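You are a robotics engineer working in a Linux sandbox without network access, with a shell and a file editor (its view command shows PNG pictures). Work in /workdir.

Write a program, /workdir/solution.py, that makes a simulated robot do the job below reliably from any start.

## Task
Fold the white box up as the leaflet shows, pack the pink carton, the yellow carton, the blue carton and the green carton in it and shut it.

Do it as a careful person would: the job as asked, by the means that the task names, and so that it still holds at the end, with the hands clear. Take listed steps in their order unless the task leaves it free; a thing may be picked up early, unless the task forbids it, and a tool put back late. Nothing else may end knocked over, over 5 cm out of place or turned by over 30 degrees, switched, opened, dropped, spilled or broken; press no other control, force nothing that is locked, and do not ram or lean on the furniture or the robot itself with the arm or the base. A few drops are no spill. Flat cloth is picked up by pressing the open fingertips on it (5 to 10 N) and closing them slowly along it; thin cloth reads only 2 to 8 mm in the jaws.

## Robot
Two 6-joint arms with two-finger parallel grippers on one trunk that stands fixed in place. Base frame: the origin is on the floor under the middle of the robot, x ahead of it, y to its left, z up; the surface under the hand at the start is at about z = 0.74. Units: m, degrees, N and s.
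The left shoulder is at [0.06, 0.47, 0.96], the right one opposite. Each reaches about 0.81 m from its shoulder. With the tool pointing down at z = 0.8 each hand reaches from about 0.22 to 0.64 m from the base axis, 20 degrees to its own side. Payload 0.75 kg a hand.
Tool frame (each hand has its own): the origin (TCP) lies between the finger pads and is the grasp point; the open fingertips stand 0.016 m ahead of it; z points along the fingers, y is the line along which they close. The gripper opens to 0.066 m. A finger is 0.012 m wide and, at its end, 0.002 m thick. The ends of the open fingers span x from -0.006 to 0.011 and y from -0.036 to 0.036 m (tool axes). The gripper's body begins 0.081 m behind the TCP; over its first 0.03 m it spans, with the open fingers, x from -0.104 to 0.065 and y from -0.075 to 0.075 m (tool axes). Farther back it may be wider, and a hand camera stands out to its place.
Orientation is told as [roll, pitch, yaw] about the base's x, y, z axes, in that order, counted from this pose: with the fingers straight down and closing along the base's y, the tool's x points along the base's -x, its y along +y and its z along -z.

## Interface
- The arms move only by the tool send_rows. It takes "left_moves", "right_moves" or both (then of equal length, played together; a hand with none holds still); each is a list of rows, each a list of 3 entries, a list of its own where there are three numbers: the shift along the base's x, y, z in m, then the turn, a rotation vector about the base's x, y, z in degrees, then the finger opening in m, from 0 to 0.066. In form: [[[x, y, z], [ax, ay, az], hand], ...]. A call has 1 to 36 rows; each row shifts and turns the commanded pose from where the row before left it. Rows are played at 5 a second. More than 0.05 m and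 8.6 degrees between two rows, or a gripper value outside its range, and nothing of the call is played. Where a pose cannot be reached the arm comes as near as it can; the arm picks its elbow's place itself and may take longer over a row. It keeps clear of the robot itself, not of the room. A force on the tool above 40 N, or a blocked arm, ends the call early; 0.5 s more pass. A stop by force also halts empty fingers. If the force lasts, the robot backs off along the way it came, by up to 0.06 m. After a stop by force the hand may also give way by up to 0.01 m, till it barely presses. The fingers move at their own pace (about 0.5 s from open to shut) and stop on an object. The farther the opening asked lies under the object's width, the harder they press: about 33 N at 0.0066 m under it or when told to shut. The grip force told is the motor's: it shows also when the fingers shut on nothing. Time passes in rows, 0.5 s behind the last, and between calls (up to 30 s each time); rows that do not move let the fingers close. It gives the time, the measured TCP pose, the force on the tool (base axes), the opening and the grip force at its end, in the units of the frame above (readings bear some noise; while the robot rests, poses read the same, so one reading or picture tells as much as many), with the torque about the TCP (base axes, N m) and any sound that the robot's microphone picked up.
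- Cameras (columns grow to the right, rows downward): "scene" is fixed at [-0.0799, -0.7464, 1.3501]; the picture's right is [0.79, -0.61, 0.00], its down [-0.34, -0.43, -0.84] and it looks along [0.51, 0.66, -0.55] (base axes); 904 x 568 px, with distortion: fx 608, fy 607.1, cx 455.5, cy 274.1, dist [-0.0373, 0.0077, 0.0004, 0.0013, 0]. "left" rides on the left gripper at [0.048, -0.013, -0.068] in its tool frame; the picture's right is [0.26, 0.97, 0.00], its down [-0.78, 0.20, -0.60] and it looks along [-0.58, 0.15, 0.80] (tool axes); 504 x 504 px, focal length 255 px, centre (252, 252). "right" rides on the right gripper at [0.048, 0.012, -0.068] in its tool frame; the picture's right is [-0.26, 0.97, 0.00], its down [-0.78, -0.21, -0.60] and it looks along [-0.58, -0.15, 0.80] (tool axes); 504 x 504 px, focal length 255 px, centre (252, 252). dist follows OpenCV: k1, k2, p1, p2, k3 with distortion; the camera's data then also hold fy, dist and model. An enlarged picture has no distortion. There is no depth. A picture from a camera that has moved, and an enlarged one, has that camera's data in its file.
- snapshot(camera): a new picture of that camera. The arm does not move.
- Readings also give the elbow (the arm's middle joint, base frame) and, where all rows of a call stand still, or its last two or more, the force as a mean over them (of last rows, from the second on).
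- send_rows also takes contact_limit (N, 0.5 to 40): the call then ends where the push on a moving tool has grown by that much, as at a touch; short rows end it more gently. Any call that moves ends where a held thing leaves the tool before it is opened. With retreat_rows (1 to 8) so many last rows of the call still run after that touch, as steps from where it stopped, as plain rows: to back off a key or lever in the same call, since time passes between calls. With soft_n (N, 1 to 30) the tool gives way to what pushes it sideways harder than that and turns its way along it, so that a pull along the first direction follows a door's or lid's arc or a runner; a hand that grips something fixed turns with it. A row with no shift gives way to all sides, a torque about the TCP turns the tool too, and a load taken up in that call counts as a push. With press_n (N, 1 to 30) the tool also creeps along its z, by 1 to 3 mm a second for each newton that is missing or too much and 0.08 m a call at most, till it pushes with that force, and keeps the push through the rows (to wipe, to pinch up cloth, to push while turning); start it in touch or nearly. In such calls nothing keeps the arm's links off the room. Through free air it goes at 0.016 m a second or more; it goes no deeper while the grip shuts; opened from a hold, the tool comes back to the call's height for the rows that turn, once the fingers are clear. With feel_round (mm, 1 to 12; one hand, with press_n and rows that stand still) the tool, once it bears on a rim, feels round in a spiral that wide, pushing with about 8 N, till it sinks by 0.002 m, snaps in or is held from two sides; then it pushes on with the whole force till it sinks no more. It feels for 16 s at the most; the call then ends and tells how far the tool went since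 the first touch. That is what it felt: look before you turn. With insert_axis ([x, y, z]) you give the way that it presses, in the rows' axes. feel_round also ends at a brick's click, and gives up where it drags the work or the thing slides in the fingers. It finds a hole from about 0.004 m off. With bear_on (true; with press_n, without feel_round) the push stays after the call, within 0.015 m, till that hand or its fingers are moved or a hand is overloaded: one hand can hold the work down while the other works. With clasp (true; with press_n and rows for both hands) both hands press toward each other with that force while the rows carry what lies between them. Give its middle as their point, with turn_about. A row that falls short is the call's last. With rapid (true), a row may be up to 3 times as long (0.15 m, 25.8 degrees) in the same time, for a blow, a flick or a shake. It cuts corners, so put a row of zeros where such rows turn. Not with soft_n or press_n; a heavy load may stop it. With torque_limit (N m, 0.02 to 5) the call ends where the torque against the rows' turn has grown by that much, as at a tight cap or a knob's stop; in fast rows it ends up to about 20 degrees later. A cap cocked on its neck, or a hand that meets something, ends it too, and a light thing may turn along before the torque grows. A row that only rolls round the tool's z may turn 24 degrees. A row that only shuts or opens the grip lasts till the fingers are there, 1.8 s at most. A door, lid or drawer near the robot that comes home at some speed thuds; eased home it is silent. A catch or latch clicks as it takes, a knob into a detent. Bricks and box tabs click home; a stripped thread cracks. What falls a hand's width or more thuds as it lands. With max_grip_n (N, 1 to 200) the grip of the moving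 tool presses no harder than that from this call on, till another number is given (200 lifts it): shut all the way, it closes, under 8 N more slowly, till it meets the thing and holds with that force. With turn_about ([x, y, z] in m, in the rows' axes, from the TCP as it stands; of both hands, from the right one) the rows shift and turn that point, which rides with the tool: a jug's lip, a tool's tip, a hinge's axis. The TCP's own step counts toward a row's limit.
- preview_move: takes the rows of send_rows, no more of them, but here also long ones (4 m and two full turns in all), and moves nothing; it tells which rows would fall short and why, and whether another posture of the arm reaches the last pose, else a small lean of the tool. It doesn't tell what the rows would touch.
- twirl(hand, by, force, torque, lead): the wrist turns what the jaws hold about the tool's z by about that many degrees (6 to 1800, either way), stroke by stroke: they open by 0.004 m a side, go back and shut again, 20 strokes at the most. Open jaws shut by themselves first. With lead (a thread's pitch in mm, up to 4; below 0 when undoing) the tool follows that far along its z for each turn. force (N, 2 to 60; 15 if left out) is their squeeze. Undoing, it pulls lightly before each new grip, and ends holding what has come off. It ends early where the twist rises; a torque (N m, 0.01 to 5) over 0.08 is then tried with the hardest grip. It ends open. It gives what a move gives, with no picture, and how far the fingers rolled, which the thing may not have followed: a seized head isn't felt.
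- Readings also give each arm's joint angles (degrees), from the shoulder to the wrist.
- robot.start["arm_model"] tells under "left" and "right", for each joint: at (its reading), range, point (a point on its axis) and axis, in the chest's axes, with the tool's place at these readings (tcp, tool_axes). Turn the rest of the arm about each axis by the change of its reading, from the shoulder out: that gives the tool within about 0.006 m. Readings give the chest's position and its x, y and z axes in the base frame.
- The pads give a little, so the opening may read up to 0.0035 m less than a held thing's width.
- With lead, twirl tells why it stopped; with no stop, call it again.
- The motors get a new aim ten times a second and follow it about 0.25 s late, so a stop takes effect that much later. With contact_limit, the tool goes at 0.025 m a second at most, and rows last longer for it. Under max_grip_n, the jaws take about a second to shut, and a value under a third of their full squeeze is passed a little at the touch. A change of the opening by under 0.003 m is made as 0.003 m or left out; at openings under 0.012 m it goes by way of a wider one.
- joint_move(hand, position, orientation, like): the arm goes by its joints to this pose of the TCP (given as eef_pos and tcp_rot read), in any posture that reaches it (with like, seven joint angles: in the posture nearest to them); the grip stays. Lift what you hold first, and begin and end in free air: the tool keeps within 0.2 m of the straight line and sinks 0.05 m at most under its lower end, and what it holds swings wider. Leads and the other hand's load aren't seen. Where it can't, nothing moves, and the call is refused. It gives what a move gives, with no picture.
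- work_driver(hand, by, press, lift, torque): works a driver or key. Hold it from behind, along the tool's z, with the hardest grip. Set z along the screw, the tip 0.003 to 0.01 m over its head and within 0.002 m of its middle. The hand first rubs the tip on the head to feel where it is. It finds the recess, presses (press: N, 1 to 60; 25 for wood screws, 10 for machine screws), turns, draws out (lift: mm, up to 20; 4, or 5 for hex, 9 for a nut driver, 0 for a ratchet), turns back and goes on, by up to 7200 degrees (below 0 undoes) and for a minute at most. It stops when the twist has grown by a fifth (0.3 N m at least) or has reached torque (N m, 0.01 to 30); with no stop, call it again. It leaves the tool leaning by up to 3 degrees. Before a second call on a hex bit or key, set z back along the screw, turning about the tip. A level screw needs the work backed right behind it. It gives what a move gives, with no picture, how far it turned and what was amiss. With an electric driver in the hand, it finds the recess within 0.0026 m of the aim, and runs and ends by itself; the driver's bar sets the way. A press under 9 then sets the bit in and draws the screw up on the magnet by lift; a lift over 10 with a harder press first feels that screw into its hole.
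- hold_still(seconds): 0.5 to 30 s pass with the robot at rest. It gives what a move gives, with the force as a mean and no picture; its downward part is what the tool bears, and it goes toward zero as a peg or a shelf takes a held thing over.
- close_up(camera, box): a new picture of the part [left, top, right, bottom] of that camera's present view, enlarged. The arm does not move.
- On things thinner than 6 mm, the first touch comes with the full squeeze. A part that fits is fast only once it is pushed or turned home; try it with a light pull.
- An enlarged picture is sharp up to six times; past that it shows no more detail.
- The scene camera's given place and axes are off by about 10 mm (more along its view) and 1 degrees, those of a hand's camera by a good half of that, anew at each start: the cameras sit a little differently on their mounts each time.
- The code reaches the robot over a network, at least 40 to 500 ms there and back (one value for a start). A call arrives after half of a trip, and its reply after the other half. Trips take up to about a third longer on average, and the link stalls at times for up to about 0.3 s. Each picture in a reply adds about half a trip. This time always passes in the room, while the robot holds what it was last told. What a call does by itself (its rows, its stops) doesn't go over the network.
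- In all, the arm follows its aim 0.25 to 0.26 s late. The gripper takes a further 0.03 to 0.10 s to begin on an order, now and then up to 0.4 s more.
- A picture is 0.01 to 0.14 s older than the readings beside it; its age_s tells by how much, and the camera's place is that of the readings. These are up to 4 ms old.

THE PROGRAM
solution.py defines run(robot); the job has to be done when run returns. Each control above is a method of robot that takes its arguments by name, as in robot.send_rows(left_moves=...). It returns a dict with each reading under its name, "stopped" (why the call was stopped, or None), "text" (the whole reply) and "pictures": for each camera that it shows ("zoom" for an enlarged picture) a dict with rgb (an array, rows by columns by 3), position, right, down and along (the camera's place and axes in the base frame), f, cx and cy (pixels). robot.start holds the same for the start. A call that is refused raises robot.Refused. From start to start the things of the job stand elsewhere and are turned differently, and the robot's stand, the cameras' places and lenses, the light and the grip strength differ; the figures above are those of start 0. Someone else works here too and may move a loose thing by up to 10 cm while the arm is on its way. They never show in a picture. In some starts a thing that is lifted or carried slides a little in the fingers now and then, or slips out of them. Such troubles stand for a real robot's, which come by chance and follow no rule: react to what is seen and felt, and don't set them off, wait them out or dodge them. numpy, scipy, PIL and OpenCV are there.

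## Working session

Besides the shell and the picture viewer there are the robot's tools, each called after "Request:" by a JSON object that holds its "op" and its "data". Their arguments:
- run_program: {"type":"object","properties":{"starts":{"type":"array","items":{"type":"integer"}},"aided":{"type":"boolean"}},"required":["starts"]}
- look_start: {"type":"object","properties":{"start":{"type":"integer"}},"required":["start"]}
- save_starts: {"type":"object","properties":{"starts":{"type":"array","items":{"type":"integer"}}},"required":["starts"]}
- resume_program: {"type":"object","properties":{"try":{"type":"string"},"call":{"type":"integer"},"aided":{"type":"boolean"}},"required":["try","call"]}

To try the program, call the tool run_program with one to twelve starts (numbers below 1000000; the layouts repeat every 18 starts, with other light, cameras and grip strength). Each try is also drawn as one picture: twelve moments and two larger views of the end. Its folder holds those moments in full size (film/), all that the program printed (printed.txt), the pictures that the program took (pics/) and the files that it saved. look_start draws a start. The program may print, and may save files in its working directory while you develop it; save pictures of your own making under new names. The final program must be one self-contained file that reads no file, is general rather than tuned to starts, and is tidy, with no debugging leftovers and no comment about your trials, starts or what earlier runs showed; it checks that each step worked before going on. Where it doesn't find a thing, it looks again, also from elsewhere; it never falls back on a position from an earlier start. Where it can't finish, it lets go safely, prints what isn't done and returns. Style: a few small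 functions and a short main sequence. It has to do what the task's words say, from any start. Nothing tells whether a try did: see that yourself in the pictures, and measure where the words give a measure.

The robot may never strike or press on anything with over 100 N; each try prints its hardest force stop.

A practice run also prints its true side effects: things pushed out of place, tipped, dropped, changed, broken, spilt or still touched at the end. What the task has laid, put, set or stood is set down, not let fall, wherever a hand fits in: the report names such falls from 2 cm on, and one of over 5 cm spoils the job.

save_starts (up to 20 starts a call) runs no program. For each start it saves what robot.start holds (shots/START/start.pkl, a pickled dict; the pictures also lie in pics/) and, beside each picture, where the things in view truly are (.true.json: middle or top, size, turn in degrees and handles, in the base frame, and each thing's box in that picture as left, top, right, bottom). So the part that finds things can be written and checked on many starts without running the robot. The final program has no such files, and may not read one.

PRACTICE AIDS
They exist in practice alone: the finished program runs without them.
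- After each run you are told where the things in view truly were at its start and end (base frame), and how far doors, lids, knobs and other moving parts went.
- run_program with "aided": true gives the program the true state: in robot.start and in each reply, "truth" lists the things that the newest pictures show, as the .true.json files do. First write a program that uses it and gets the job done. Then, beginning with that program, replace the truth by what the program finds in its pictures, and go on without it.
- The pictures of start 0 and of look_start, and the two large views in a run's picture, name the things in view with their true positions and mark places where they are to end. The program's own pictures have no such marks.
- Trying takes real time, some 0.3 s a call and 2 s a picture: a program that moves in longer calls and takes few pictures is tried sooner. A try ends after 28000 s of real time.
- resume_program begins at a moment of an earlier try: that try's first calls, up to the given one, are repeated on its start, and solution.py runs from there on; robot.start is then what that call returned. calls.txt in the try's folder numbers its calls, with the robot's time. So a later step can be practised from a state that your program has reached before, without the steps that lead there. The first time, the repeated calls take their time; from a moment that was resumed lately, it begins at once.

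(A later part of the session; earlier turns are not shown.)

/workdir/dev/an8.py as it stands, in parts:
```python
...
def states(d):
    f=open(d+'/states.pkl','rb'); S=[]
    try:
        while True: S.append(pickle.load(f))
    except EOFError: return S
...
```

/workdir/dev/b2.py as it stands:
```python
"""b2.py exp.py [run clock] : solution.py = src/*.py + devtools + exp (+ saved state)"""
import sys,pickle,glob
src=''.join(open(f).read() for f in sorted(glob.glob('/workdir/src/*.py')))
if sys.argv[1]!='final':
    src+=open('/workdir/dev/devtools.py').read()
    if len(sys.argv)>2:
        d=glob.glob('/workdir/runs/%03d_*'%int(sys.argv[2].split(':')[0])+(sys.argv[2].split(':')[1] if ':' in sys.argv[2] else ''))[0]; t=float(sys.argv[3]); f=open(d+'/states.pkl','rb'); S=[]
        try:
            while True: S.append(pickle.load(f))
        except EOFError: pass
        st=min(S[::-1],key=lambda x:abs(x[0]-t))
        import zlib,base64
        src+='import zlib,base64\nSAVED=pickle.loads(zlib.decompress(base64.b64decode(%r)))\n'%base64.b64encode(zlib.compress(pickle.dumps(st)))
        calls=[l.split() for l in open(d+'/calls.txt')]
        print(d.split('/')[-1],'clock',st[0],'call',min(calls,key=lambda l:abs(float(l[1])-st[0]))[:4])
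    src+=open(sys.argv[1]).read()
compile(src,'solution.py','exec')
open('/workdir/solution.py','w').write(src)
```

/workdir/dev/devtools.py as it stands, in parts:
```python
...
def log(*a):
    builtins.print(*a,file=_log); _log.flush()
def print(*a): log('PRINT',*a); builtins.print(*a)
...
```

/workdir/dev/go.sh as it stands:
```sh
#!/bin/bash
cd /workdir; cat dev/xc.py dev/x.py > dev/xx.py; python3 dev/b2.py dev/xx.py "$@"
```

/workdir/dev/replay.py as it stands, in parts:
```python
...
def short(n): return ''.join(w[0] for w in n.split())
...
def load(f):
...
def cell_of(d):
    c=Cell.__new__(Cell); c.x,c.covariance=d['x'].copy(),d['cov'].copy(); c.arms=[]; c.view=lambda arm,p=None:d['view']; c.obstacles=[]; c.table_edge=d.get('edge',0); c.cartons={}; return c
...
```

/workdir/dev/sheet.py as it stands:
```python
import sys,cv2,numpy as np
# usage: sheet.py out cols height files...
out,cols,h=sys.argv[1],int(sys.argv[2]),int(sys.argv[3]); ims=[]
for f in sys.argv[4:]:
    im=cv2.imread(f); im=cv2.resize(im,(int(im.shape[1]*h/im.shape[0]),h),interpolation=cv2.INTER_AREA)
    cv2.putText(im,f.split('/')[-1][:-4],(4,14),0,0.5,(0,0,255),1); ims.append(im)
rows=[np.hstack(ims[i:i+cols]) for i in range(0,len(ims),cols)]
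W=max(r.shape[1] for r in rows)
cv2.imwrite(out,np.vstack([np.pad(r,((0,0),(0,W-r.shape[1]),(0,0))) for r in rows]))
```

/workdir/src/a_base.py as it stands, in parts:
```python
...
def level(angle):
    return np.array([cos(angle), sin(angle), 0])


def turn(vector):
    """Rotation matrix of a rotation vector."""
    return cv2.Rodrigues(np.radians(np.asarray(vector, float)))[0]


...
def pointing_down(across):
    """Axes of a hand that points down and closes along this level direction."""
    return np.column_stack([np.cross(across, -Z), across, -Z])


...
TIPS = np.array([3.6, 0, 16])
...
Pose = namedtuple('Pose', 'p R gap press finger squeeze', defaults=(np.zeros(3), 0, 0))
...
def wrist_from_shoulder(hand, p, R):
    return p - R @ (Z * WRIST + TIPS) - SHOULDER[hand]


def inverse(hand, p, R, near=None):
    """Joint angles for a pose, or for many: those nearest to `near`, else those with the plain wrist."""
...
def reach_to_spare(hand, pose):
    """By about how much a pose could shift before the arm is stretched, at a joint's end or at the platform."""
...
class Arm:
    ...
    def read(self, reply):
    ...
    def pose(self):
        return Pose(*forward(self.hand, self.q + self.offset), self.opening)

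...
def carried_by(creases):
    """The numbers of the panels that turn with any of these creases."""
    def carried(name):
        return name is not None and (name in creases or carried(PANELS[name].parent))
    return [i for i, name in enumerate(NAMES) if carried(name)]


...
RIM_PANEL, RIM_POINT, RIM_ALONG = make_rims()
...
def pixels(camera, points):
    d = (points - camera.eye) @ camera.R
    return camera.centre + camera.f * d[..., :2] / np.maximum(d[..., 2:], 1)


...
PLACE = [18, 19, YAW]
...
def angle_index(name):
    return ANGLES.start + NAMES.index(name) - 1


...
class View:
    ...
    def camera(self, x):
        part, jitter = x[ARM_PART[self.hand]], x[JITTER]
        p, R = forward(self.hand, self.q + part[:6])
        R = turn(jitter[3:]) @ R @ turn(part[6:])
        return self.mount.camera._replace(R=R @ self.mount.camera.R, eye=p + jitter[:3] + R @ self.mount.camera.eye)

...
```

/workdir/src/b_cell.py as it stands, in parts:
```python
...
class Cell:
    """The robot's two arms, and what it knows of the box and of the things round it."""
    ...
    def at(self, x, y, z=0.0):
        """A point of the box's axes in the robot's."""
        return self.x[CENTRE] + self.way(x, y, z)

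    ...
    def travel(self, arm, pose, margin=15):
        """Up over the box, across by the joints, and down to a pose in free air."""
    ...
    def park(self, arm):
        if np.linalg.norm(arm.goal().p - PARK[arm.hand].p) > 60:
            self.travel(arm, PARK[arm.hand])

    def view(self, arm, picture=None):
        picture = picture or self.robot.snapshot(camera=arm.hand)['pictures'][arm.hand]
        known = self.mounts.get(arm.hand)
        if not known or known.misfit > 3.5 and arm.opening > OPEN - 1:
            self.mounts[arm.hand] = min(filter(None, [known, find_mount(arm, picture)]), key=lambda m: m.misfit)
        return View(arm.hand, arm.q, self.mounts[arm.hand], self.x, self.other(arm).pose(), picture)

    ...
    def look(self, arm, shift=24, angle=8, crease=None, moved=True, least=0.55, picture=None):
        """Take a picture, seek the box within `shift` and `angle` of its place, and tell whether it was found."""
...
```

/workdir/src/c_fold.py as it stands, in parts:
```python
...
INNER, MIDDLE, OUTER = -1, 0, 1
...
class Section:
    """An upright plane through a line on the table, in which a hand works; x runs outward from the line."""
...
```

```bash
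cd /workdir; python3 dev/lg.py 057 "^P\d|^look.* ok " | cut -c1-150 | grep -A14 "^f8" | head -40; for s in 15 0 12; do echo; python3 dev/lg.py 077_start$s | awk '/LOCK_FRONT/{exit} 1' | grep -o " \(ls\|rs\|lfe\|rfe\)=[0-9/?]*" | tr -d '\n'; done; echo; python3 dev/lg.py 077_start12 | grep -A24 "^f87 t708" | cut -c1-130 | awk 'NR<8||NR%3==0'
```

```text
 ls=15/14 ls=27/24 ls=34/34 ls=68/68 ls=78/79 rs=24/24 rs=42/41 rs=75/76 ls=77/77 lfe=149 ls=70 rfe= rs=77 lfe=86/86 ls=76/76 rfe=156 rs=76 rfe=91/90 ls=68 rs=77 ls=75/75 rs=74 rs=76 lfe=89 lfe=86/86 lfe=89 lfe=86/86
 ls=10/10 ls=14/15 ls=19/20 ls=31/24 ls=30/29 ls=33/33 ls=63/61 ls=76/76 rs=15/15 rs=34/34 rs=73/73 rs=79/79 lfe=154 ls=71 rfe= lfe=89/88 ls=73/73 rfe=155 rs=77 rfe=90/89 ls=66 rs=78 ls=73/72 rs=75 rs=77/77 rs=74/77 ls=71 lfe=92 lfe=88/88
 ls=17/15 ls=24/25 ls=42/42 ls=70/70 ls=77/78 rs=23/23 rs=34/34 rs=79/79 lfe=150 ls=71 rfe= lfe=87/87 ls=77/76 rfe=157 rs=78 rfe=90/89 ls=70 ls=75/75 rs=76 rs=76/77
f87 t708 o [3.6 48.3] i [-31.5 104.1] l 58 F [2 1 1] g 66/0 fw=86 lfe=88 rfe=89 [312 -99 741] -180.0
58/0 t710 o [3.2 47.] i [-30.8 76.6] l 41 F [4 3 2] g 45/0 iw=69 wt=2 [312 -99 741] -180.0
78/0 t712 o [1. 50.9] i [-40. 69.9] l 25 F [4 3 4] g 45/1 fw=90 iw=76 lfe=90 rfe=94 wt=3 [312 -99 741] -180.0
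98/0 t714 o [0.3 59.1] i [-43.5 65.1] l 8 F [11 6 12] g 44/0 fw=92 iw=80 lfe=98 rfe=97 wt=5 [312 -100 741] 180.0
90/7 t715 o [1.2 53.1] i [-42.6 63.8] l 14 F [-2 -2 7] g 45/0 iw=82 rs=77 [312 -100 741] 180.0
92/11 t716 o [0.6 53.1] i [-43.3 62.8] l 12 F [7 4 16] g 45/0 iw=84 [312 -100 741] 180.0
94/15 t717 o [1.8 53.] i [-43.1 62.] l 11 F [2 1 15] g 46/2 iw=85 [312 -100 741] 180.0
96/23 t719 o [2.2 52.9] i [-43. 60.3] l 9 F [2 1 19] g 46/2 iw=88 lfe=97 rs=78 [312 -100 741] 180.0
99/23 t722 o [2.3 53.2] i [-42.8 57.8] l 6 F [4 2 19] g 45/1 iw=92 rfe=96 [312 -100 741] 180.0
104/23 t725 o [3.4 52.3] i [-41.9 53.7] l 2 F [4 1 20] g 45/1 fw=91 iw=98 rfe=94 [312 -100 741] 180.0
119/22 t729 o [1.2 41.3] i [-38.4 41.9] l 1 F [-3 -3 18] g 40/1 ls=82 rs=82 wt=14 [311 -100 741] 179.0
129/21 t732 o [-0.2 36.7] i [-37.2 37.3] l 1 F [-4 -2 16] g 37/2 rs=83 wt=17 [311 -100 741] 179.0
135/19 t735 o [-0.7 31.9] i [-35.5 32.6] l 1 F [-8 -4 16] g 35/2 iw=113 wt=22 [311 -100 741] 179.0Traceback (most recent call last):
  File "/workdir/dev/lg.py", line 21, in <module>
    if not (skip and skip.search(l)): print(l[:200])
                                      ~~~~~^^^^^^^^^
BrokenPipeError: [Errno 32] Broken pipe
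Traceback (most recent call last):
  File "/workdir/dev/lg.py", line 21, in <module>
    if not (skip and skip.search(l)): print(l[:200])
                                      ~~~~~^^^^^^^^^
BrokenPipeError: [Errno 32] Broken pipe
Traceback (most recent call last):
  File "/workdir/dev/lg.py", line 21, in <module>
    if not (skip and skip.search(l)): print(l[:200])
                                      ~~~~~^^^^^^^^^
BrokenPipeError: [Errno 32] Broken pipe
```

```bash
cd /workdir; sed -i '1a import signal; signal.signal(signal.SIGPIPE,signal.SIG_DFL)' dev/lg.py; for r in 055 056 057; do python3 dev/lg.py $r "^P\d|^look.* ok " | cut -c1-140 | head -22; done
```

```text
055_start15
f87 t628 o [6.7 41.8] i [-39.8 88.5] l 45 F [6 2 0] g 66/0 fw=84 iw=59 lfe=88 ls=80 rfe=88 rs=79 [294 -105 741] -180.0
58/0 t629 o [9.5 41.7] i [-36. 81.5] l 41 F [14 6 8] g 60/23 fw=80 iw=81 lfe=87 rfe=87 wt=-10 [294 -105 741] -180.0
78/0 t631 o [12.6 40.1] i [-37. 63.] l 25 F [12 6 2] g 55/25 fw=73 iw=102 lfe=86 rfe=85 wt=-5 [294 -105 741] -180.0
98/0 t634 o [6.2 42.1] i [-46.5 50.7] l 9 F [5 2 0] g 53/27 fw=83 iw=104 lfe=90 rfe=99 rs=81 wt=-3 [294 -105 741] -180.0
110/7 t635 o [3.4 42.3] i [-49.6 43.4] l 1 F [-1 0 0] g 53/26 fw=87 iw=105 lfe=96 ls=82 rfe=106 rs=83 [294 -105 741] -179.0
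117/7 t636 o [4.4 42.1] i [-48.6 42.8] l 1 F [-2 0 8] g 53/26 fw=86 iw=107 lfe=95 rfe=104 [294 -105 741] -179.0
118/11 t637 o [4.4 41.5] i [-48.2 42.3] l 1 F [-4 -1 14] g 53/26 [294 -105 741] -179.0
119/15 t638 o [5.3 41.1] i [-47.3 41.9] l 1 F [-5 -1 16] g 53/25 fw=85 iw=108 lfe=93 rfe=102 rs=84 [294 -105 741] -179.0
120/18 t639 o [5.8 40.9] i [-46.5 41.5] l 1 F [-2 0 16] g 52/24 iw=110 lfe=92 ls=83 rfe=101 [294 -105 741] -179.0
121/22 t641 o [6.2 32.7] i [-43.3 32.8] l 0 F [-7 -3 11] g 50/22 fw=84 iw=116 lfe=89 ls=85 rfe=89 rs=86 wt=1 [294 -104 741] -179.0
132/20 t643 o [5.8 16.2] i [-30.9 15.6] l -1 F [2 2 2] g 37/9 fw=90 iw=138 lfe=90 ls=89 rfe=90 rs=89 wt=9 [292 -102 741] -178.0
STOP t645 stopped in row 3 (left hand): the held thing left the tool; the commanded p []
157/23 t645 o [6.2 8.6] i [-14.9 8.] l -1 F [1 1 1] g 21/2 iw=128 wt=36 [292 -101 741] -178.0
168/15 t646 o [6. 8.2] i [-9.2 8.] l -1 F [-4 -2 2] g 15/13 wt=43 [292 -101 741] -179.0
gNone t652 o [5.6 7.2] i [-8.4 7.1] l -0 F [-4 0 0] g 14/4 iw=124 wt=49 [293 -102 742] -178.0
right [1.1 56.8] [-0.1 1.6 0.7] 28.550428658927846
gNone t653 o [5.6 7.2] i [-8.4 7.1] l -0 F [-4 -2 0] g 14/5 [294 -102 742] -178.0
right [1. 56.3] [0.8 3. 9.7] 38.03955310791226
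g13 t655 o [2.4 12.8] i [-11.6 12.7] l -0 F [-5 -2 -6] g 14/4 [291 -104 746] -180.0
right [0.8 56.8] [-2.3 -1.1 21.8] 43.975268343895834
g11 t658 o [0.8 14.5] i [-11.3 14.4] l -0 F [-1 0 -5] g 12/7 iw=123 wt=52 [291 -105 746] 180.0
056_start15
STOP t650 ['row 11 (row 11: the arm would meet the other arm; short by 0.015 m and 0.0 degrees)']
gNone t654 o [6.4 7.3] i [-7.6 7.2] l -1 F [0 0 1] g 14/5 bw=-1 iw=123 wt=50 [293 -101 744] -179.0
right [-4.6 60.1] [-2.2 -3.1 19.9] 18.0
STOP t656 stopped in row 2 (left hand): the held thing left the tool; the commanded p []
gNone t656 o [5.2 7.3] i [-8.1 7.2] l -0 F [-1 -2 1] g 13/2 iw=119 wt=55 [292 -101 742] -180.0
right [-5.7 59.9] [-0.6 -2.3 3.2] 31.20826422864063
g13 t658 o [5.4 7.2] i [-8.3 7.1] l -0 F [-1 -1 0] g 14/2 [292 -101 742] -180.0
right [-6.1 59.9] [-0.6 1. 14.7] 37.491827141427514
STOP t661 stopped in row 2 (left hand): the held thing left the tool; the commanded p []
g11 t661 o [4.3 6.9] i [-6.6 6.8] l -0 F [-2 -1 2] g 11/2 ls=88 rs=88 wt=58 [292 -102 742] -180.0
right [-6.7 59.5] [-1.6 -1.6 1.2] 42.82165674362008
g9 t664 o [1.7 10.8] i [-8.4 10.8] l -0 F [0 0 -2] g 10/4 iw=120 [291 -104 744] 179.0
right [-6.9 59.9] [-1. -1.1 4.9] 46.0
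g6 t666 o [-0.1 12.2] i [-8.7 12.2] l -0 F [0 0 -3] g 9/13 wt=59 [290 -105 745] 178.0
right [-6.9 59.9] [0. 1.2 7.4] 46.0
g0 t673 o [-1. 13.9] i [-9.6 14.] l 0 F [1 0 -3] g 9/13 iw=119 wt=60 [290 -105 747] 178.0
right [-7. 59.9] [1. -0.1 7.] 46.0
g0 t675 o [-1.2 14.3] i [-9.8 14.3] l 0 F [0 1 -3] g 9/13 [290 -105 747] 178.0
right [-7. 60.] [0.1 -0.2 6.4] 46.0
home t675 o [-1.2 14.3] i [-9.8 14.3] l 0 F [0 1 -3] g 9/13 [290 -105 747] 178.0
open t677 o [8.3 15.3] i [-21.3 15.5] l 0 F [-2 0 -1] g 30/1 fw=89 iw=106 wt=52 [292 -104 742] -180.0
057_start15
g4 t656 o [6.4 7.4] i [-7.6 7.2] l -1 F [-2 0 0] g 14/5 bw=-1 iw=123 wt=50 [293 -101 743] -179.0
right [-4.2 60.5] [-1.8 -1.7 12.5] 20.843082734203776
g4 t658 o [6.1 7.4] i [-7.2 7.3] l -1 F [-2 -1 0] g 13/3 wt=51 [293 -101 742] -179.0
right [-5.7 60.] [-0.2 -0.7 13.5] 28.637315635449163
g8 t660 o [5.8 7.6] i [-4.7 7.4] l -1 F [3 2 -3] g 10/6 iw=122 wt=56 [293 -101 742] -179.0
right [-5.9 59.6] [-0.2 -2.7 16.4] 34.27008934123872
g12 t663 o [5.4 8.6] i [-3.2 8.4] l -1 F [6 4 -2] g 9/11 iw=119 wt=61 [292 -101 742] -179.0
right [-6.2 59.4] [0.1 -0.3 22.2] 36.77344855056266
g18 t665 o [4.6 8.1] i [-4. 7.9] l -1 F [1 1 -3] g 9/16 [292 -101 742] -180.0
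right [-6.3 59.3] [-0.5 -0.9 20.6] 39.185181037352294
g28 t667 o [4.4 8.] i [-3.8 7.8] l -1 F [1 1 -3] g 8/28 [292 -101 742] -180.0
right [-6.3 59.3] [-0.5 0.5 22.5] 41.322432432405385
g28 t670 o [4.4 7.9] i [-3.8 7.7] l -1 F [0 1 -3] g 8/28 [292 -101 742] -180.0
right [-6.4 59.3] [0.1 -1.2 21.] 44.15314114431896
home t670 o [4.4 7.9] i [-3.8 7.7] l -1 F [0 1 -3] g 8/28 lfe=90 [292 -101 742] -180.0
open t671 o [15.3 7.6] i [-15.1 7.1] l -1 F [-2 -1 -1] g 30/1 iw=97 ls=88 rs=88 wt=70 [292 -101 742] -180.0
rup t672 o [15.3 7.7] i [-15.1 7.2] l -1 F [-3 -1 -1] g 30/1 fw=88 iw=101 rfe=90 wt=56 [293 -93 742] -179.0
up t675 o [13.4 109.1] i [-25.2 109.9] l 1 F [-1 -1 -2] g 39/1 bw=1 fw=87 iw=98 l=1 wt=46 [311 -91 813] 179.0
```

```bash
cd /workdir; cat > dev/an23.py <<'E'
import sys,pickle,glob
exec(open('/workdir/dev/replay.py').read().split("if __name__")[0])
d=load('runs/077_start15/look080.pkl'); c=cell_of(d)
class A: hand='right'
c.x[PLACE]=330,-61,182
for side in (1,-1):
    S=Section(c,A,(-92.2,222),(-1,0),side)
    for roll in range(0,46,9):
        p=S.pose(INNER,-18,3,-roll,55); print(side,roll,inverse('right',p.p,p.R),'%.0f'%np.linalg.norm(wrist_from_shoulder('right',p.p,p.R)),'%.0f'%reach_to_spare('right',p))
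# platform edge overlay
ims=[]
for n in (26,28,42,46):
    d=load('runs/077_start7/look%03d.pkl'%n); v=d['view']; im=v.rgb[...,::-1].copy(); cam=v.camera(d['after'])
    for z,col in ((840,(0,0,255)),(820,(0,255,0))):
        P=np.array([(178,y,z) for y in range(-600,400,5)],float); P=P[(P-cam.eye)@cam.R[:,2]>20]
        for u in pixels(cam,P): cv2.circle(im,tuple(np.int32(u).tolist()),1,col,-1)
    print(n,cam.eye); ims.append(np.uint8(255*(im/255.)**.6))
cv2.imwrite('pics/s.png',np.hstack(ims)[::1,::1])
E
python3 dev/an23.py; grep "meet the robot" runs/077_start12/log.txt | cut -c1-250
```

```text
1 0 [ 26.2  33.8 102.7   0.   43.5 114.2] 423 60
1 9 [ 28.3  29.7 110.6  -7.5  31.8 122.4] 392 60
1 18 [ 30.7  26.7 117.9 -24.2  21.2 140.2] 362 49
1 27 [  33.4   25.1  124.5  -63.7   15.3 -178.6] 334 -42
1 36 [  36.4   25.2  130.1 -107.1   20.3 -132.8] 309 45
1 45 [  39.7   27.2  134.6 -125.7   32.1 -111.1] 288 60
-1 0 [ 27.1  34.2 101.9   0.   43.9 -64.9] 426 60
-1 9 [ 29.2  30.1 109.8  -7.7  32.3 -56.6] 395 60
-1 18 [ 31.7  27.1 117.1 -24.3  21.8 -38.8] 366 51
-1 27 [ 34.4  25.5 123.6 -62.2  16.    0.8] 338 28
-1 36 [  37.5   25.6  129.2 -104.4   20.6   45.4] 313 47
-1 45 [  40.8   27.5  133.6 -123.4   32.1   67.5] 292 60
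26 [ 246.7 -228.2  981.8]
28 [ 286.8 -150.9  983.7]
42 [318.3 -32.6 984.7]
46 [ 208.9 -124.   984.2]
   STOP t1327  ["row 7 (row 7: the arm would meet the robot's body; short by 0.008 m and 0.0 degrees)"] l [ 257.8 -125.1  763.1] [ 0.1 -0.8  1. ]
   STOP t1406  ["row 6 (row 6: the arm would meet the robot's body; short by 0.003 m and 0.0 degrees)"] l [257.7 -58.4 764.6] [-0.1 -1.4  0.8]
```

View /workdir/pics/s.png

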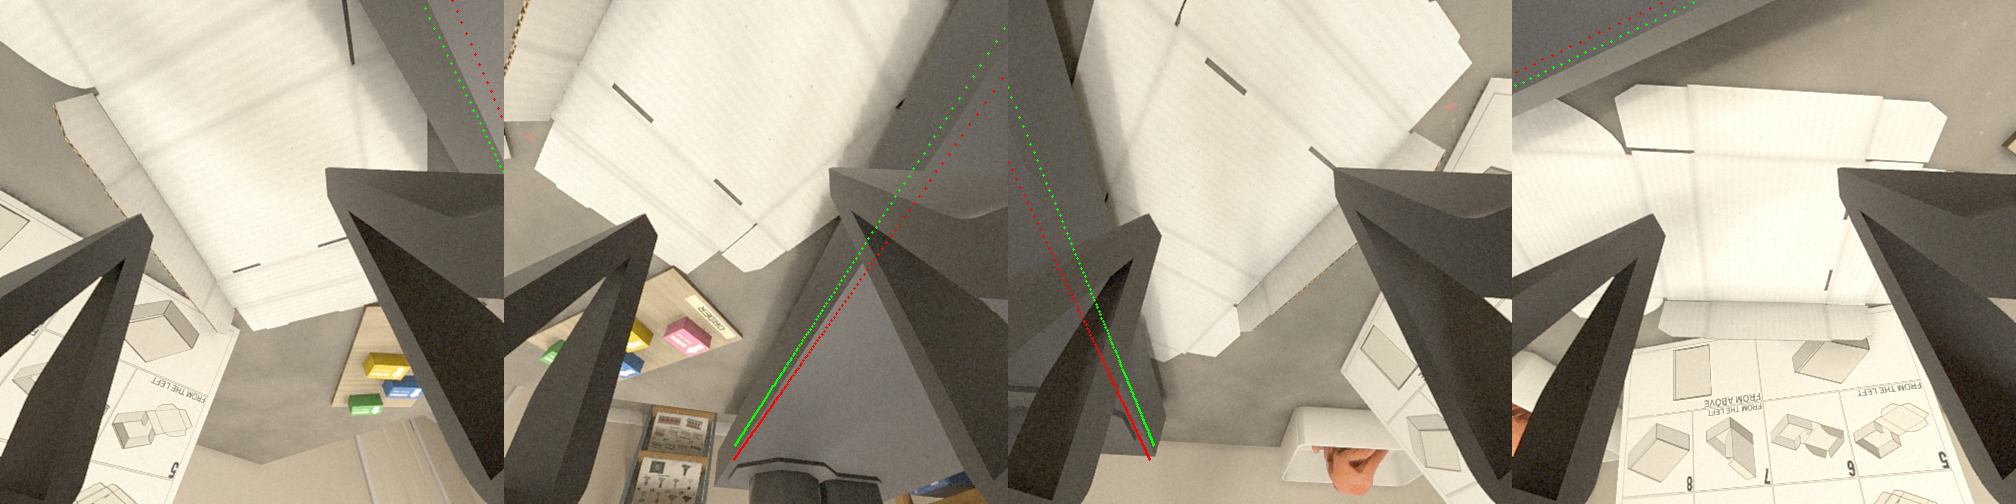

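```bash
cd /workdir; cat > dev/x.py <<'E'
def run(robot):
    c=Cell(robot); pics=robot.start['pictures']; c.view(c.left,pics['left']); c.look(c.right,160,180,picture=pics['right']); c.park(c.left); a=c.right
    for i,(x,y,z,way,lean) in enumerate(((300,-250,757,150,22),(300,-150,757,215,22),(320,-420,757,140,25))):
        R=turn(Z*way)@turn(Y*-lean)@pointing_down(Y); P=Pose(np.array([x,y,z],float),R,66)
        log(inverse('right',P.p,P.R),reach_to_spare('right',P))
        try: c.travel(a,P)
        except Failed: continue
        v=c.view(a); cv2.imwrite('under%d.png'%i,np.uint8(255*(v.rgb[...,::-1]/255.)**.5))
    c.travel(a,Pose(np.array([330.,-200,850]),pointing_down(X),66))
    # keep-out of the platform: slide toward it in previews
    for across,lean,gap,z in ((0,0,66,743),(180,0,66,743),(180,0,40,743),(0,0,66,790),(90,0,66,743),(30,0,66,743),(-30,0,66,743),(150,0,66,743),(210,0,66,743)):
        R=pointing_down(level(across))
        try: c.travel(a,Pose(np.array([330.,-200,850]),R,gap))
        except Failed: continue
        p0=a.aim[0]+a.aim[1]@TIPS
        rows=[[[0,0,(z-p0[2])/1e3],[0,0,0],gap/1e3],[[-.15,0,0],[0,0,0],gap/1e3]]
        r=robot.preview_move(right_moves=rows); m=re.search(r'short by ([\d.]+)',r['text'])
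        x=p0[0]-150+float(m.group(1))*1e3 if m else 0
        log(across,gap,z,'limit x %.0f'%x,'model %.0f'%reach_to_spare('right',Pose(np.array([x,-200,z]),R,gap)),r['text'][:0 if m else 200])
E
dev/go.sh
```

```text
(no output)
```

Request:
{"op": "run_program", "data": {"starts": [7], "aided": true}}

```text
start 7: the program ran to its end; ended at 77 s after 28 calls; force stops 0; side effects: none; picture: runs/078_start7/film.png
truly, at the start (base frame, m): white box middle [0.288, -0.178, 0.741], turned -165.0 degrees; pink carton middle [0.294, 0.178, 0.76], turned -41.0 degrees; white box inside top [0.289, -0.18, 0.743], turned -165.0 degrees; yellow carton middle [0.378, 0.19, 0.76], turned -51.0 degrees; blue carton middle [0.391, 0.274, 0.76], turned -48.0 degrees; green carton middle [0.474, 0.286, 0.76], turned -38.0 degrees; white box left front ear middle [0.379, -0.042, 0.741], turned to -0.0 degrees (shut 90.0, open 0.0); white box front wall middle [0.26, -0.073, 0.741], turned to -0.0 degrees (shut 90.0, open 0.0); white box wall top middle [0.253, -0.044, 0.741], turned to -0.0 degrees (shut 90.0, open 0.0); white box left side middle [0.407, -0.146, 0.741], turned to 0.0 degrees (shut 90.0, open 0.0); order board middle [0.377, 0.225, 0.744], turned -45.0 degrees; white box inner wall middle [0.245, -0.016, 0.741], turned to -0.0 degrees (shut 90.0, open 0.0); white box left back ear middle [0.435, -0.25, 0.741], turned to 0.0 degrees (shut 90.0, open 0.0); white box back wall middle [0.316, -0.283, 0.741], turned to -0.0 degrees (shut 90.0, open 0.0); box leaflet middle [0.582, -0.233, 0.873], turned -90.0 degrees; white box left lid wing middle [0.452, -0.356, 0.741], turned to 0.0 degrees (shut 90.0, open 0.0)
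truly, at the end (base frame, m): white box middle [0.288, -0.178, 0.741], turned -165.0 degrees; pink carton middle [0.294, 0.178, 0.76], turned -41.0 degrees; white box inside top [0.289, -0.18, 0.743], turned -165.0 degrees; yellow carton middle [0.378, 0.19, 0.76], turned -51.0 degrees; blue carton middle [0.391, 0.274, 0.76], turned -48.0 degrees; green carton middle [0.474, 0.286, 0.76], turned -38.0 degrees; white box back wall middle [0.316, -0.283, 0.741], turned to -0.0 degrees (shut 90.0, open 0.0); white box left side middle [0.407, -0.146, 0.741], turned to 0.0 degrees (shut 90.0, open 0.0); white box left back ear middle [0.435, -0.25, 0.741], turned to 0.0 degrees (shut 90.0, open 0.0); white box front wall middle [0.26, -0.073, 0.741], turned to -0.0 degrees (shut 90.0, open 0.0); white box right side middle [0.169, -0.21, 0.741], turned to 0.0 degrees (shut 90.0, open 0.0); white box left front ear middle [0.379, -0.042, 0.741], turned to -0.0 degrees (shut 90.0, open 0.0); white box wall top middle [0.253, -0.044, 0.741], turned to -0.0 degrees (shut 90.0, open 0.0); white box right back ear middle [0.197, -0.314, 0.741], turned to 0.0 degrees (shut 90.0, open 0.0); white box inner wall middle [0.245, -0.016, 0.741], turned to -0.0 degrees (shut 90.0, open 0.0); white box lid middle [0.342, -0.382, 0.741], turned to 0.0 degrees (shut 90.0, open 0.0)
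truly, parts that move: white box left front ear turns from 90 (shut) to 0 (open) degrees: -0 at the start, -0 to -0 on the way, -0 at the end; white box front wall turns from 90 (shut) to 0 (open) degrees: -0 at the start, -0 to -0 on the way, -0 at the end; white box wall top turns from 90 (shut) to 0 (open) degrees: -0 at the start, -0 to -0 on the way, -0 at the end; white box left side turns from 90 (shut) to 0 (open) degrees: 0 at the start, 0 to 0 on the way, 0 at the end; white box inner wall turns from 90 (shut) to 0 (open) degrees: -0 at the start, -0 to -0 on the way, -0 at the end; white box left back ear turns from 90 (shut) to 0 (open) degrees: 0 at the start, 0 to 0 on the way, 0 at the end; white box back wall turns from 90 (shut) to 0 (open) degrees: -0 at the start, -0 to -0 on the way, -0 at the end; white box left lid wing turns from 90 (shut) to 0 (open) degrees: 0 at the start, 0 to 0 on the way, 0 at the end
```

```bash
cd /workdir; python3 dev/lg.py | head -30; python3 dev/sheet.py pics/s.png 3 504 runs/078*/under*.png
```

```text
078_start7
look2 r t1 ok 0.94/155 [287 -184 739 193] e [-0.3 -6.5] -1 
[30.5 25.7 119.2 25.5 49.2 -138.7] 60.0
[50.2 40.8 88.3 5.9 72.3 -167.7] 1.3794725028133143
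[-1.2 23.3 125.9 19.5 52.5 -156.1] 47.73029438413403
0 66 743 limit x 255 model 1
180 66 743 limit x 254 model 0
180 40 743 limit x 253 model -1
0 66 790 limit x 235 model -7
90 66 743 limit x 235 model -7
30 66 743 limit x 251 model 6
-30 66 743 limit x 253 model -26
150 66 743 limit x 249 model 4
210 66 743 limit x 254 model 1
```

View /workdir/pics/s.png

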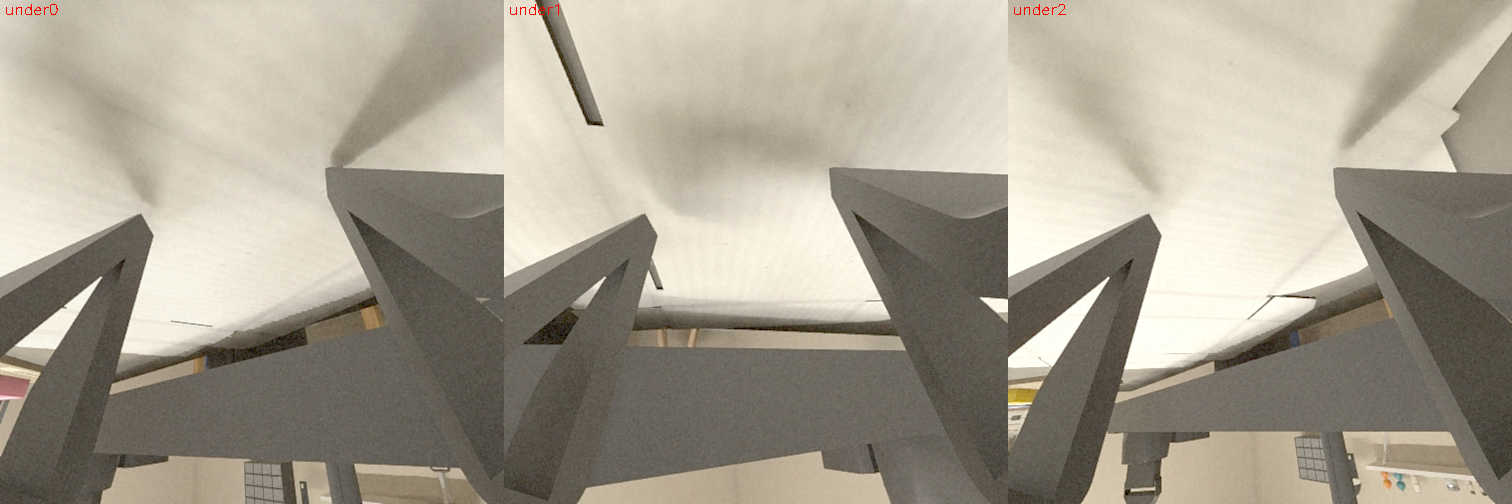

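```bash
cd /workdir; cat > dev/an23.py <<'E'
exec(open('/workdir/dev/replay.py').read().split("if __name__")[0])
def ray(f,uv,key='x'):
    d=load(f); cam=d['view'].camera(d.get(key,d['x'])); return cam.eye,cam.R@(*(np.array(uv)-cam.centre)/cam.f,1)
def hit(f,uv,i,v,key='x'):
    e,r=ray(f,uv,key); return e+r*(v-e[i])/r[i]
R='runs/078_start7/look%03d.pkl'
for x in (165,178):
    print(x,'bottom',hit(R%3,(250,344),0,x),hit(R%4,(250,348),0,x),'top',hit(R%3,(250,461),0,x),hit(R%4,(250,463),0,x))
    print('  from above: bottom',hit('runs/077_start7/look046.pkl',(100,72),0,x,'after'),hit('runs/077_start7/look042.pkl',(70,60),0,x,'after'),hit('runs/077_start7/look028.pkl',(395,50),0,x,'after'))
for uv in ((206,352),(305,330)): print('column a',*ray(R%3,uv))
for uv in ((207,363),(281,335)): print('column c',*ray(R%5,uv))
print('column b',*ray(R%4,(70,325)))
print('table edge',hit(R%3,(250,334),2,740),hit(R%4,(250,329),2,740))
E
python3 dev/an23.py; python3 - <<'E'
import cv2,numpy as np
a=cv2.imread('/workdir/runs/078_start7/under0.png')[270:400,120:420]; b=cv2.imread('/workdir/runs/078_start7/under2.png')[270:400,120:420]
cv2.imwrite('/workdir/pics/s.png',cv2.resize(np.vstack([a,b]),None,fx=3,fy=3,interpolation=cv2.INTER_CUBIC))
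E
```

```text
165 bottom [ 165.  -129.9  764.4] [ 165.  -205.5  777. ] top [ 165.  -120.3  850.7] [ 165.  -198.6  847.9]
  from above: bottom [ 165.  -284.   627.7] [165.  -42.6 725.4] [ 165.  -195.1  677.6]
178 bottom [ 178.  -142.1  768.1] [ 178.  -200.1  779.8] top [ 178.  -133.2  848.2] [ 178.  -193.7  846.2]
  from above: bottom [ 178.  -236.6  733.3] [178.  -41.7 747.4] [ 178.  -190.4  710.2]
column a [ 347.2 -300.3  816.1] [-0.7  0.8 -0.2]
column a [ 347.2 -300.3  816.1] [-0.9  0.5 -0.2]
column c [ 361.5 -478.   815.4] [-0.5  1.  -0.1]
column c [ 361.5 -478.   815.4] [-0.7  0.8 -0.2]
column b [ 363.6 -124.4  820.6] [-1.2  0.3 -0.4]
table edge [118.7 -87.9 740. ] [  91.6 -237.4  740. ]
```

View /workdir/pics/s.png

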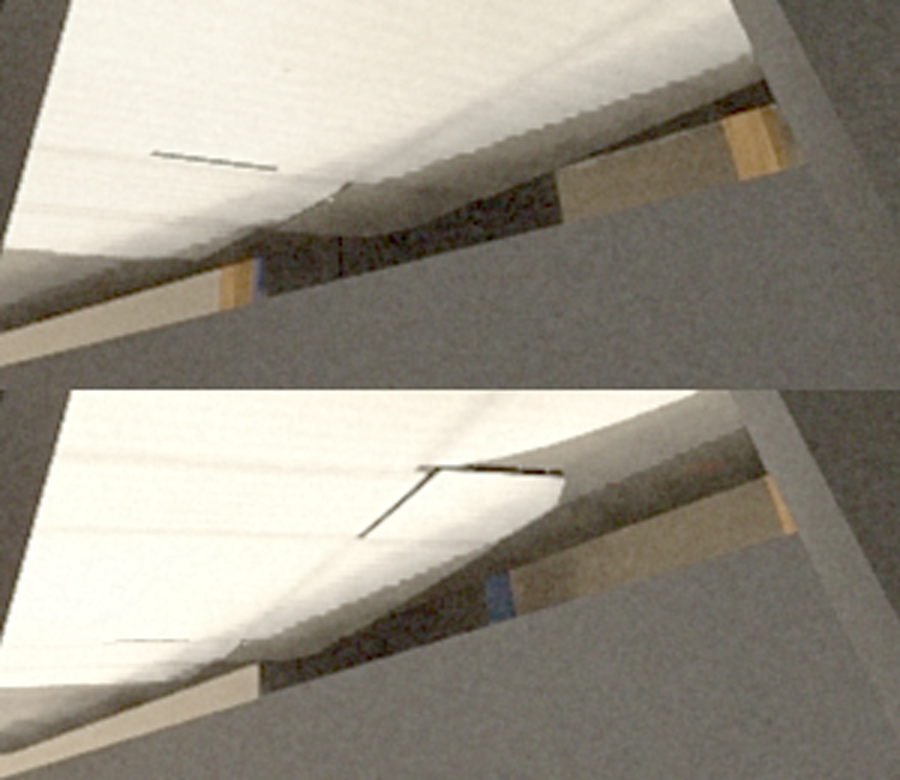

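```bash
cd /workdir; cat > dev/an23.py <<'E'
exec(open('/workdir/dev/replay.py').read().split("if __name__")[0])
def hit(f,uv,i,v,key='after'):
    d=load(f); cam=d['view'].camera(d.get(key,d['x'])); e,r=cam.eye,cam.R@(*(np.array(uv)-cam.centre)/cam.f,1); return e+r*(v-e[i])/r[i]
R='runs/077_start7/look%03d.pkl'
print(hit(R%26,(237,331),2,740),hit(R%31,(288,343),2,740))
for n in (26,31):
    d=load(R%n); c=cell_of(d); c.x=d['after']; print(c.at(-90,-193.5),c.at(-97,-135),c.at(-100,-138)); print(d['T'].get('box leaflet'))
f=open('runs/077_start7/states.pkl','rb')
while True:
    s=pickle.load(f)
    if s[1]['obstacles']: break
for o in s[1]['obstacles']:
    print([(np.round(n[:2]*1.17,2).tolist(),round(dd*1.17-.6*740)) for n,dd in o])
print(s[1]['table_edge'])
ims=[cv2.resize(load(R%n)['view'].rgb[y:y+120,x:x+120,::-1],None,fx=4,fy=4,interpolation=cv2.INTER_CUBIC) for n,x,y in ((26,180,270),(31,230,280),(27,230,280))]
cv2.imwrite('pics/s.png',np.hstack(ims))
E
python3 dev/an23.py
```

```text
[503.1 -18.3 740. ] [488.1 -22.1 740. ]
[482.   -4.2 740.8] [463.8 -60.3 740.8] [467.8 -58.8 740.8]
None
[474.7 -13.8 740.7] [450.6 -67.6 740.7] [454.7 -66.6 740.7]
{'name': 'box leaflet', 'centre': [0.582, -0.233, 0.873], 'size': [0.42, 0.193, 0.265], 'yaw': -90.0, 'tilt': 0, 'foot_top_z': [0.74, 1.005]}
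[([-1.0, 0.0], -546), ([-0.38, -0.93], -171), ([0.32, -0.95], 300), ([1.0, 0.0], 690), ([0.03, 1.0], -10)]
[([-1.0, -0.01], -493), ([-0.8, -0.6], -131), ([-0.58, -0.82], 84), ([0.0, -1.0], 538), ([0.57, -0.82], 802), ([1.0, 0.0], 698), ([0.71, 0.7], 332), ([0.0, 1.0], -42)]
[([0.0, -1.0], 722), ([0.33, -0.94], 888), ([0.71, -0.71], 981), ([1.0, 0.0], 698), ([0.41, 0.91], -307), ([0.18, 0.98], -501), ([0.03, 1.0], -603), ([-1.0, 0.04], -502), ([0.0, 0.0], 461)]
[([-0.69, -0.72], -274), ([0.0, -1.0], -66), ([0.7, -0.72], 188), ([1.0, 0.0], 506), ([0.73, 0.69], 586), ([0.0, 1.0], 386), ([-0.71, 0.71], -29), ([-1.0, 0.0], -222), ([0.0, 0.0], 461)]
127.48859492004556
```

View /workdir/pics/s.png

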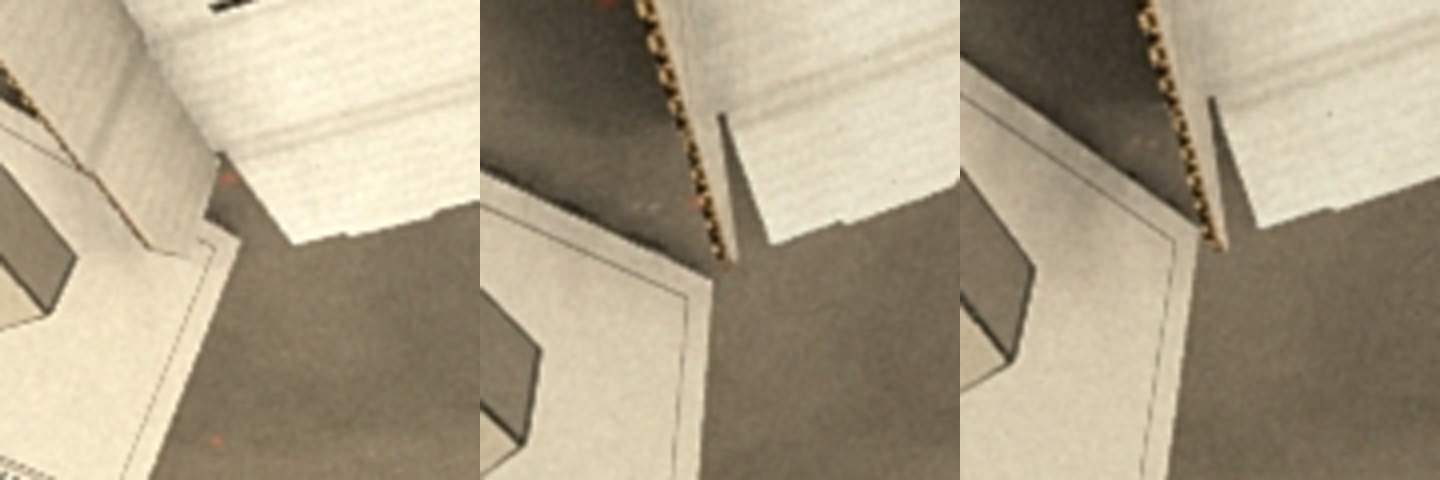

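```bash
cd /workdir; for r in 067 068 069 070 071 073 074; do echo $r $(python3 dev/lg.py $r | tail -4 | cut -c1-130 | tr '\n' '|'); done; cat > dev/an24.py <<'E'
exec(open('/workdir/dev/replay.py').read().split("if __name__")[0])
out={}
for run in sys.argv[1:]:
  for f in sorted(glob.glob(run+'/look*.pkl')):
    d=pickle.load(open(f,'rb'))
    if not(d['k'].get('crease') or len(d['a'])>2 and d['a'][2]): continue
    d=load(f); c=cell_of(d); ok=c.look(None,*d['a'],**d['k']); n=d['k']['crease'].name; F=c.fit
    P=carried_by([n]); e=np.isin(RIM_PANEL[F.expected],P).sum(); g=np.isin(RIM_PANEL[F.found],P).sum(); i=angle_index(n)
    t=d['T'].get(n,{}).get('now')
    out.setdefault(short(n),[]).append('%d/%d:%.1f%s'%(g,e,F.covariance[i,i]**.5,'?' if t is None else '' if abs(t-F.x[i])<3 else '(E%.0f)'%(F.x[i]-t)))
for k,v in out.items(): print(k,' '.join(v))
E
export OMP_NUM_THREADS=1 OPENBLAS_NUM_THREADS=1; (python3 dev/an24.py runs/077_start15 runs/077_start7 > /tmp/a1 &  python3 dev/an24.py runs/077_start0 runs/077_start12 > /tmp/a2; wait); cat /tmp/a1 /tmp/a2
```

```text
067 REACH left 4 of 4 d615 [-38.2 80.5 11.3 -39.3 79.4 -99.9]| File "solution.py", line 564, in play| raise Failed('a hand cannot get where it is needed')|<run_path>.Failed: a hand cannot get where it is needed|
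068 p12 t1324 o [-122.8 54.5] i [-122.2 54.1] l 23 F [2 -2 1] g 39/0 [347 -62 741] 179.0|off t1332 o [69.5 220.] i [69.8 219.9] l 0 F [-1 3 0] g 66/0 [347 -62 741] 179.0|later t1338 o [70.6 220.1] i [70.9 220.] l 0 F [-1 2 0] g 66/0 [347 -62 741] 179.0||
069 p12 t1326 o [-106.8 55.6] i [-106.8 55.4] l 23 F [2 -1 2] g 39/0 [332 59 744] 179.0|off t1334 o [68.3 219.6] i [67.5 219.9] l 0 F [-3 1 0] g 66/0 lbe=88 l=7 [332 59 741] 179.0|later t1340 o [69.4 219.3] i [68.6 219.6] l 0 F [-3 0 0] g 66/0 [332 59 741] 179.0||
070 p12 t1315 o [-94.6 56.2] i [-94.1 56.2] l 24 F [1 -1 2] g 39/0 l=92 [344 -63 741] -180.0|off t1324 o [65.9 219.9] i [65.8 220.2] l 0 F [-1 1 0] g 66/0 lbe=88 l=54 rbe=89 [344 -63 741] -180.0|later t1329 o [66.5 219.6] i [66.4 219.9] l 0 F [-1 2 -1] g 66/0 [344 -63 741] -180.0||
071 look3 r t864 FAIL 43/153 [243 -156 738 179] e [-32.7 -47.5] 2 lf=15/19 rbe=74/72 rs=88/90 wt=88/88| File "solution.py", line 650, in inspect| raise Failed('the box is lost from sight')|<run_path>.Failed: the box is lost from sight|
073 off t1231 o [-61. 260.9] i [-59.7 257.2] l -0 F [1 -2 1] g 66/0 iw=92 l=40 lf=79 wt=88 [361 -84 741] -171.0|later t1237 o [-61.6 260.8] i [-60.1 257.2] l -0 F [1 0 0] g 66/0 [361 -84 741] -171.0|later t1258 o [-62.3 260.9] i [-61. 257.2] l -0 F [0 0 0] g 66/0 [361 -84 741] -171.0||
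074 off t1233 o [-74.7 215.4] i [-73.2 216.4] l 0 F [1 -2 0] g 66/0 [348 -121 742] -179.0|later t1238 o [-75.6 215.2] i [-74.1 216.2] l 0 F [2 -3 0] g 66/0 [348 -121 742] -179.0|later t1259 o [-76.7 215.4] i [-75.2 216.4] l 0 F [0 0 0] g 66/0 [348 -121 742] -179.0||
ls 73/73:2.6 30/30:7.6(E4) 52/52:1.9 52/52:1.1 21/21:0.7 42/42:3.7 40/41:2.9 22/22:14.9 62/62:0.7 18/18:1.6
rs 40/40:2.1 61/61:0.7 90/137:0.5 60/62:0.6 19/60:1.7 10/42:1.8(E47) 15/45:1.2(E73) 17/46:0.9(E89)
lfe 23/31:0.8 16/19:1.0 16/19:1.0 17/19:1.1 14/19:1.0
rfe 18/21:1.0
lbe 30/31:0.8
rbe 21/21:1.0
iw 40/40:2.8(E4) 40/40:2.5(E5) 30/40:1.1(E4) 28/32:0.9(E3)
fw 73/98:0.7 83/98:0.8 15/27:2.5(E11) 14/26:3.5(E10) 33/33:0.9 54/55:2.4
llw 35/35:3.0 35/35:2.4 34/34:1.9 35/35:1.9 34/34:1.9 34/34:1.6 34/34:1.6 20/23:2.0 23/23:1.1 29/30:0.8
rlw 35/35:1.4 34/34:1.1 47/78:1.0 57/93:0.7
lf 31/33:3.0 33/33:1.7
ls 70/70:3.1 61/61:1.4 61/61:1.6 24/24:4.8(E7) 53/53:1.9 52/52:1.6 46/46:1.6 17/17:0.8 68/68:2.4 67/67:1.3 61/61:1.0 62/63:0.7 20/21:0.8
rs 71/71:1.5 67/67:1.1 46/46:0.7 59/60:0.6 93/93:1.9 39/39:2.2 63/64:0.8 127/166:0.4
lfe 27/31:0.8 23/31:0.8
rfe 18/21:1.1 17/21:1.2
lbe 28/30:0.8 19/19:1.1
rbe 21/21:1.0 21/21:1.0
iw 36/36:2.0(E4) 37/37:1.1(E3) 26/26:0.8 40/40:1.3 40/40:1.0 38/38:0.8
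fw 83/97:0.6 14/17:2.2(E18) 56/62:1.9 20/27:2.1 81/100:0.8 18/30:2.7(E5) 18/26:2.8(E11) 13/16:3.1(E21) 51/60:1.3 52/61:1.2
llw 35/35:3.4 35/35:1.9 35/35:1.8 34/34:1.6 33/34:1.2 45/45:1.0 35/35:2.6 35/35:2.0 34/34:1.7 34/34:1.5 22/26:1.3 73/75:0.7 27/30:0.8
rlw 18/18:2.8 16/16:3.3 33/33:1.5 48/91:0.9 31/32:0.6 34/34:2.7 33/33:1.5 67/89:0.8 33/33:0.6 52/76:0.6
lf 35/40:2.6 39/47:1.8 43/47:1.3 38/46:3.0 39/48:2.0 41/47:1.0
```

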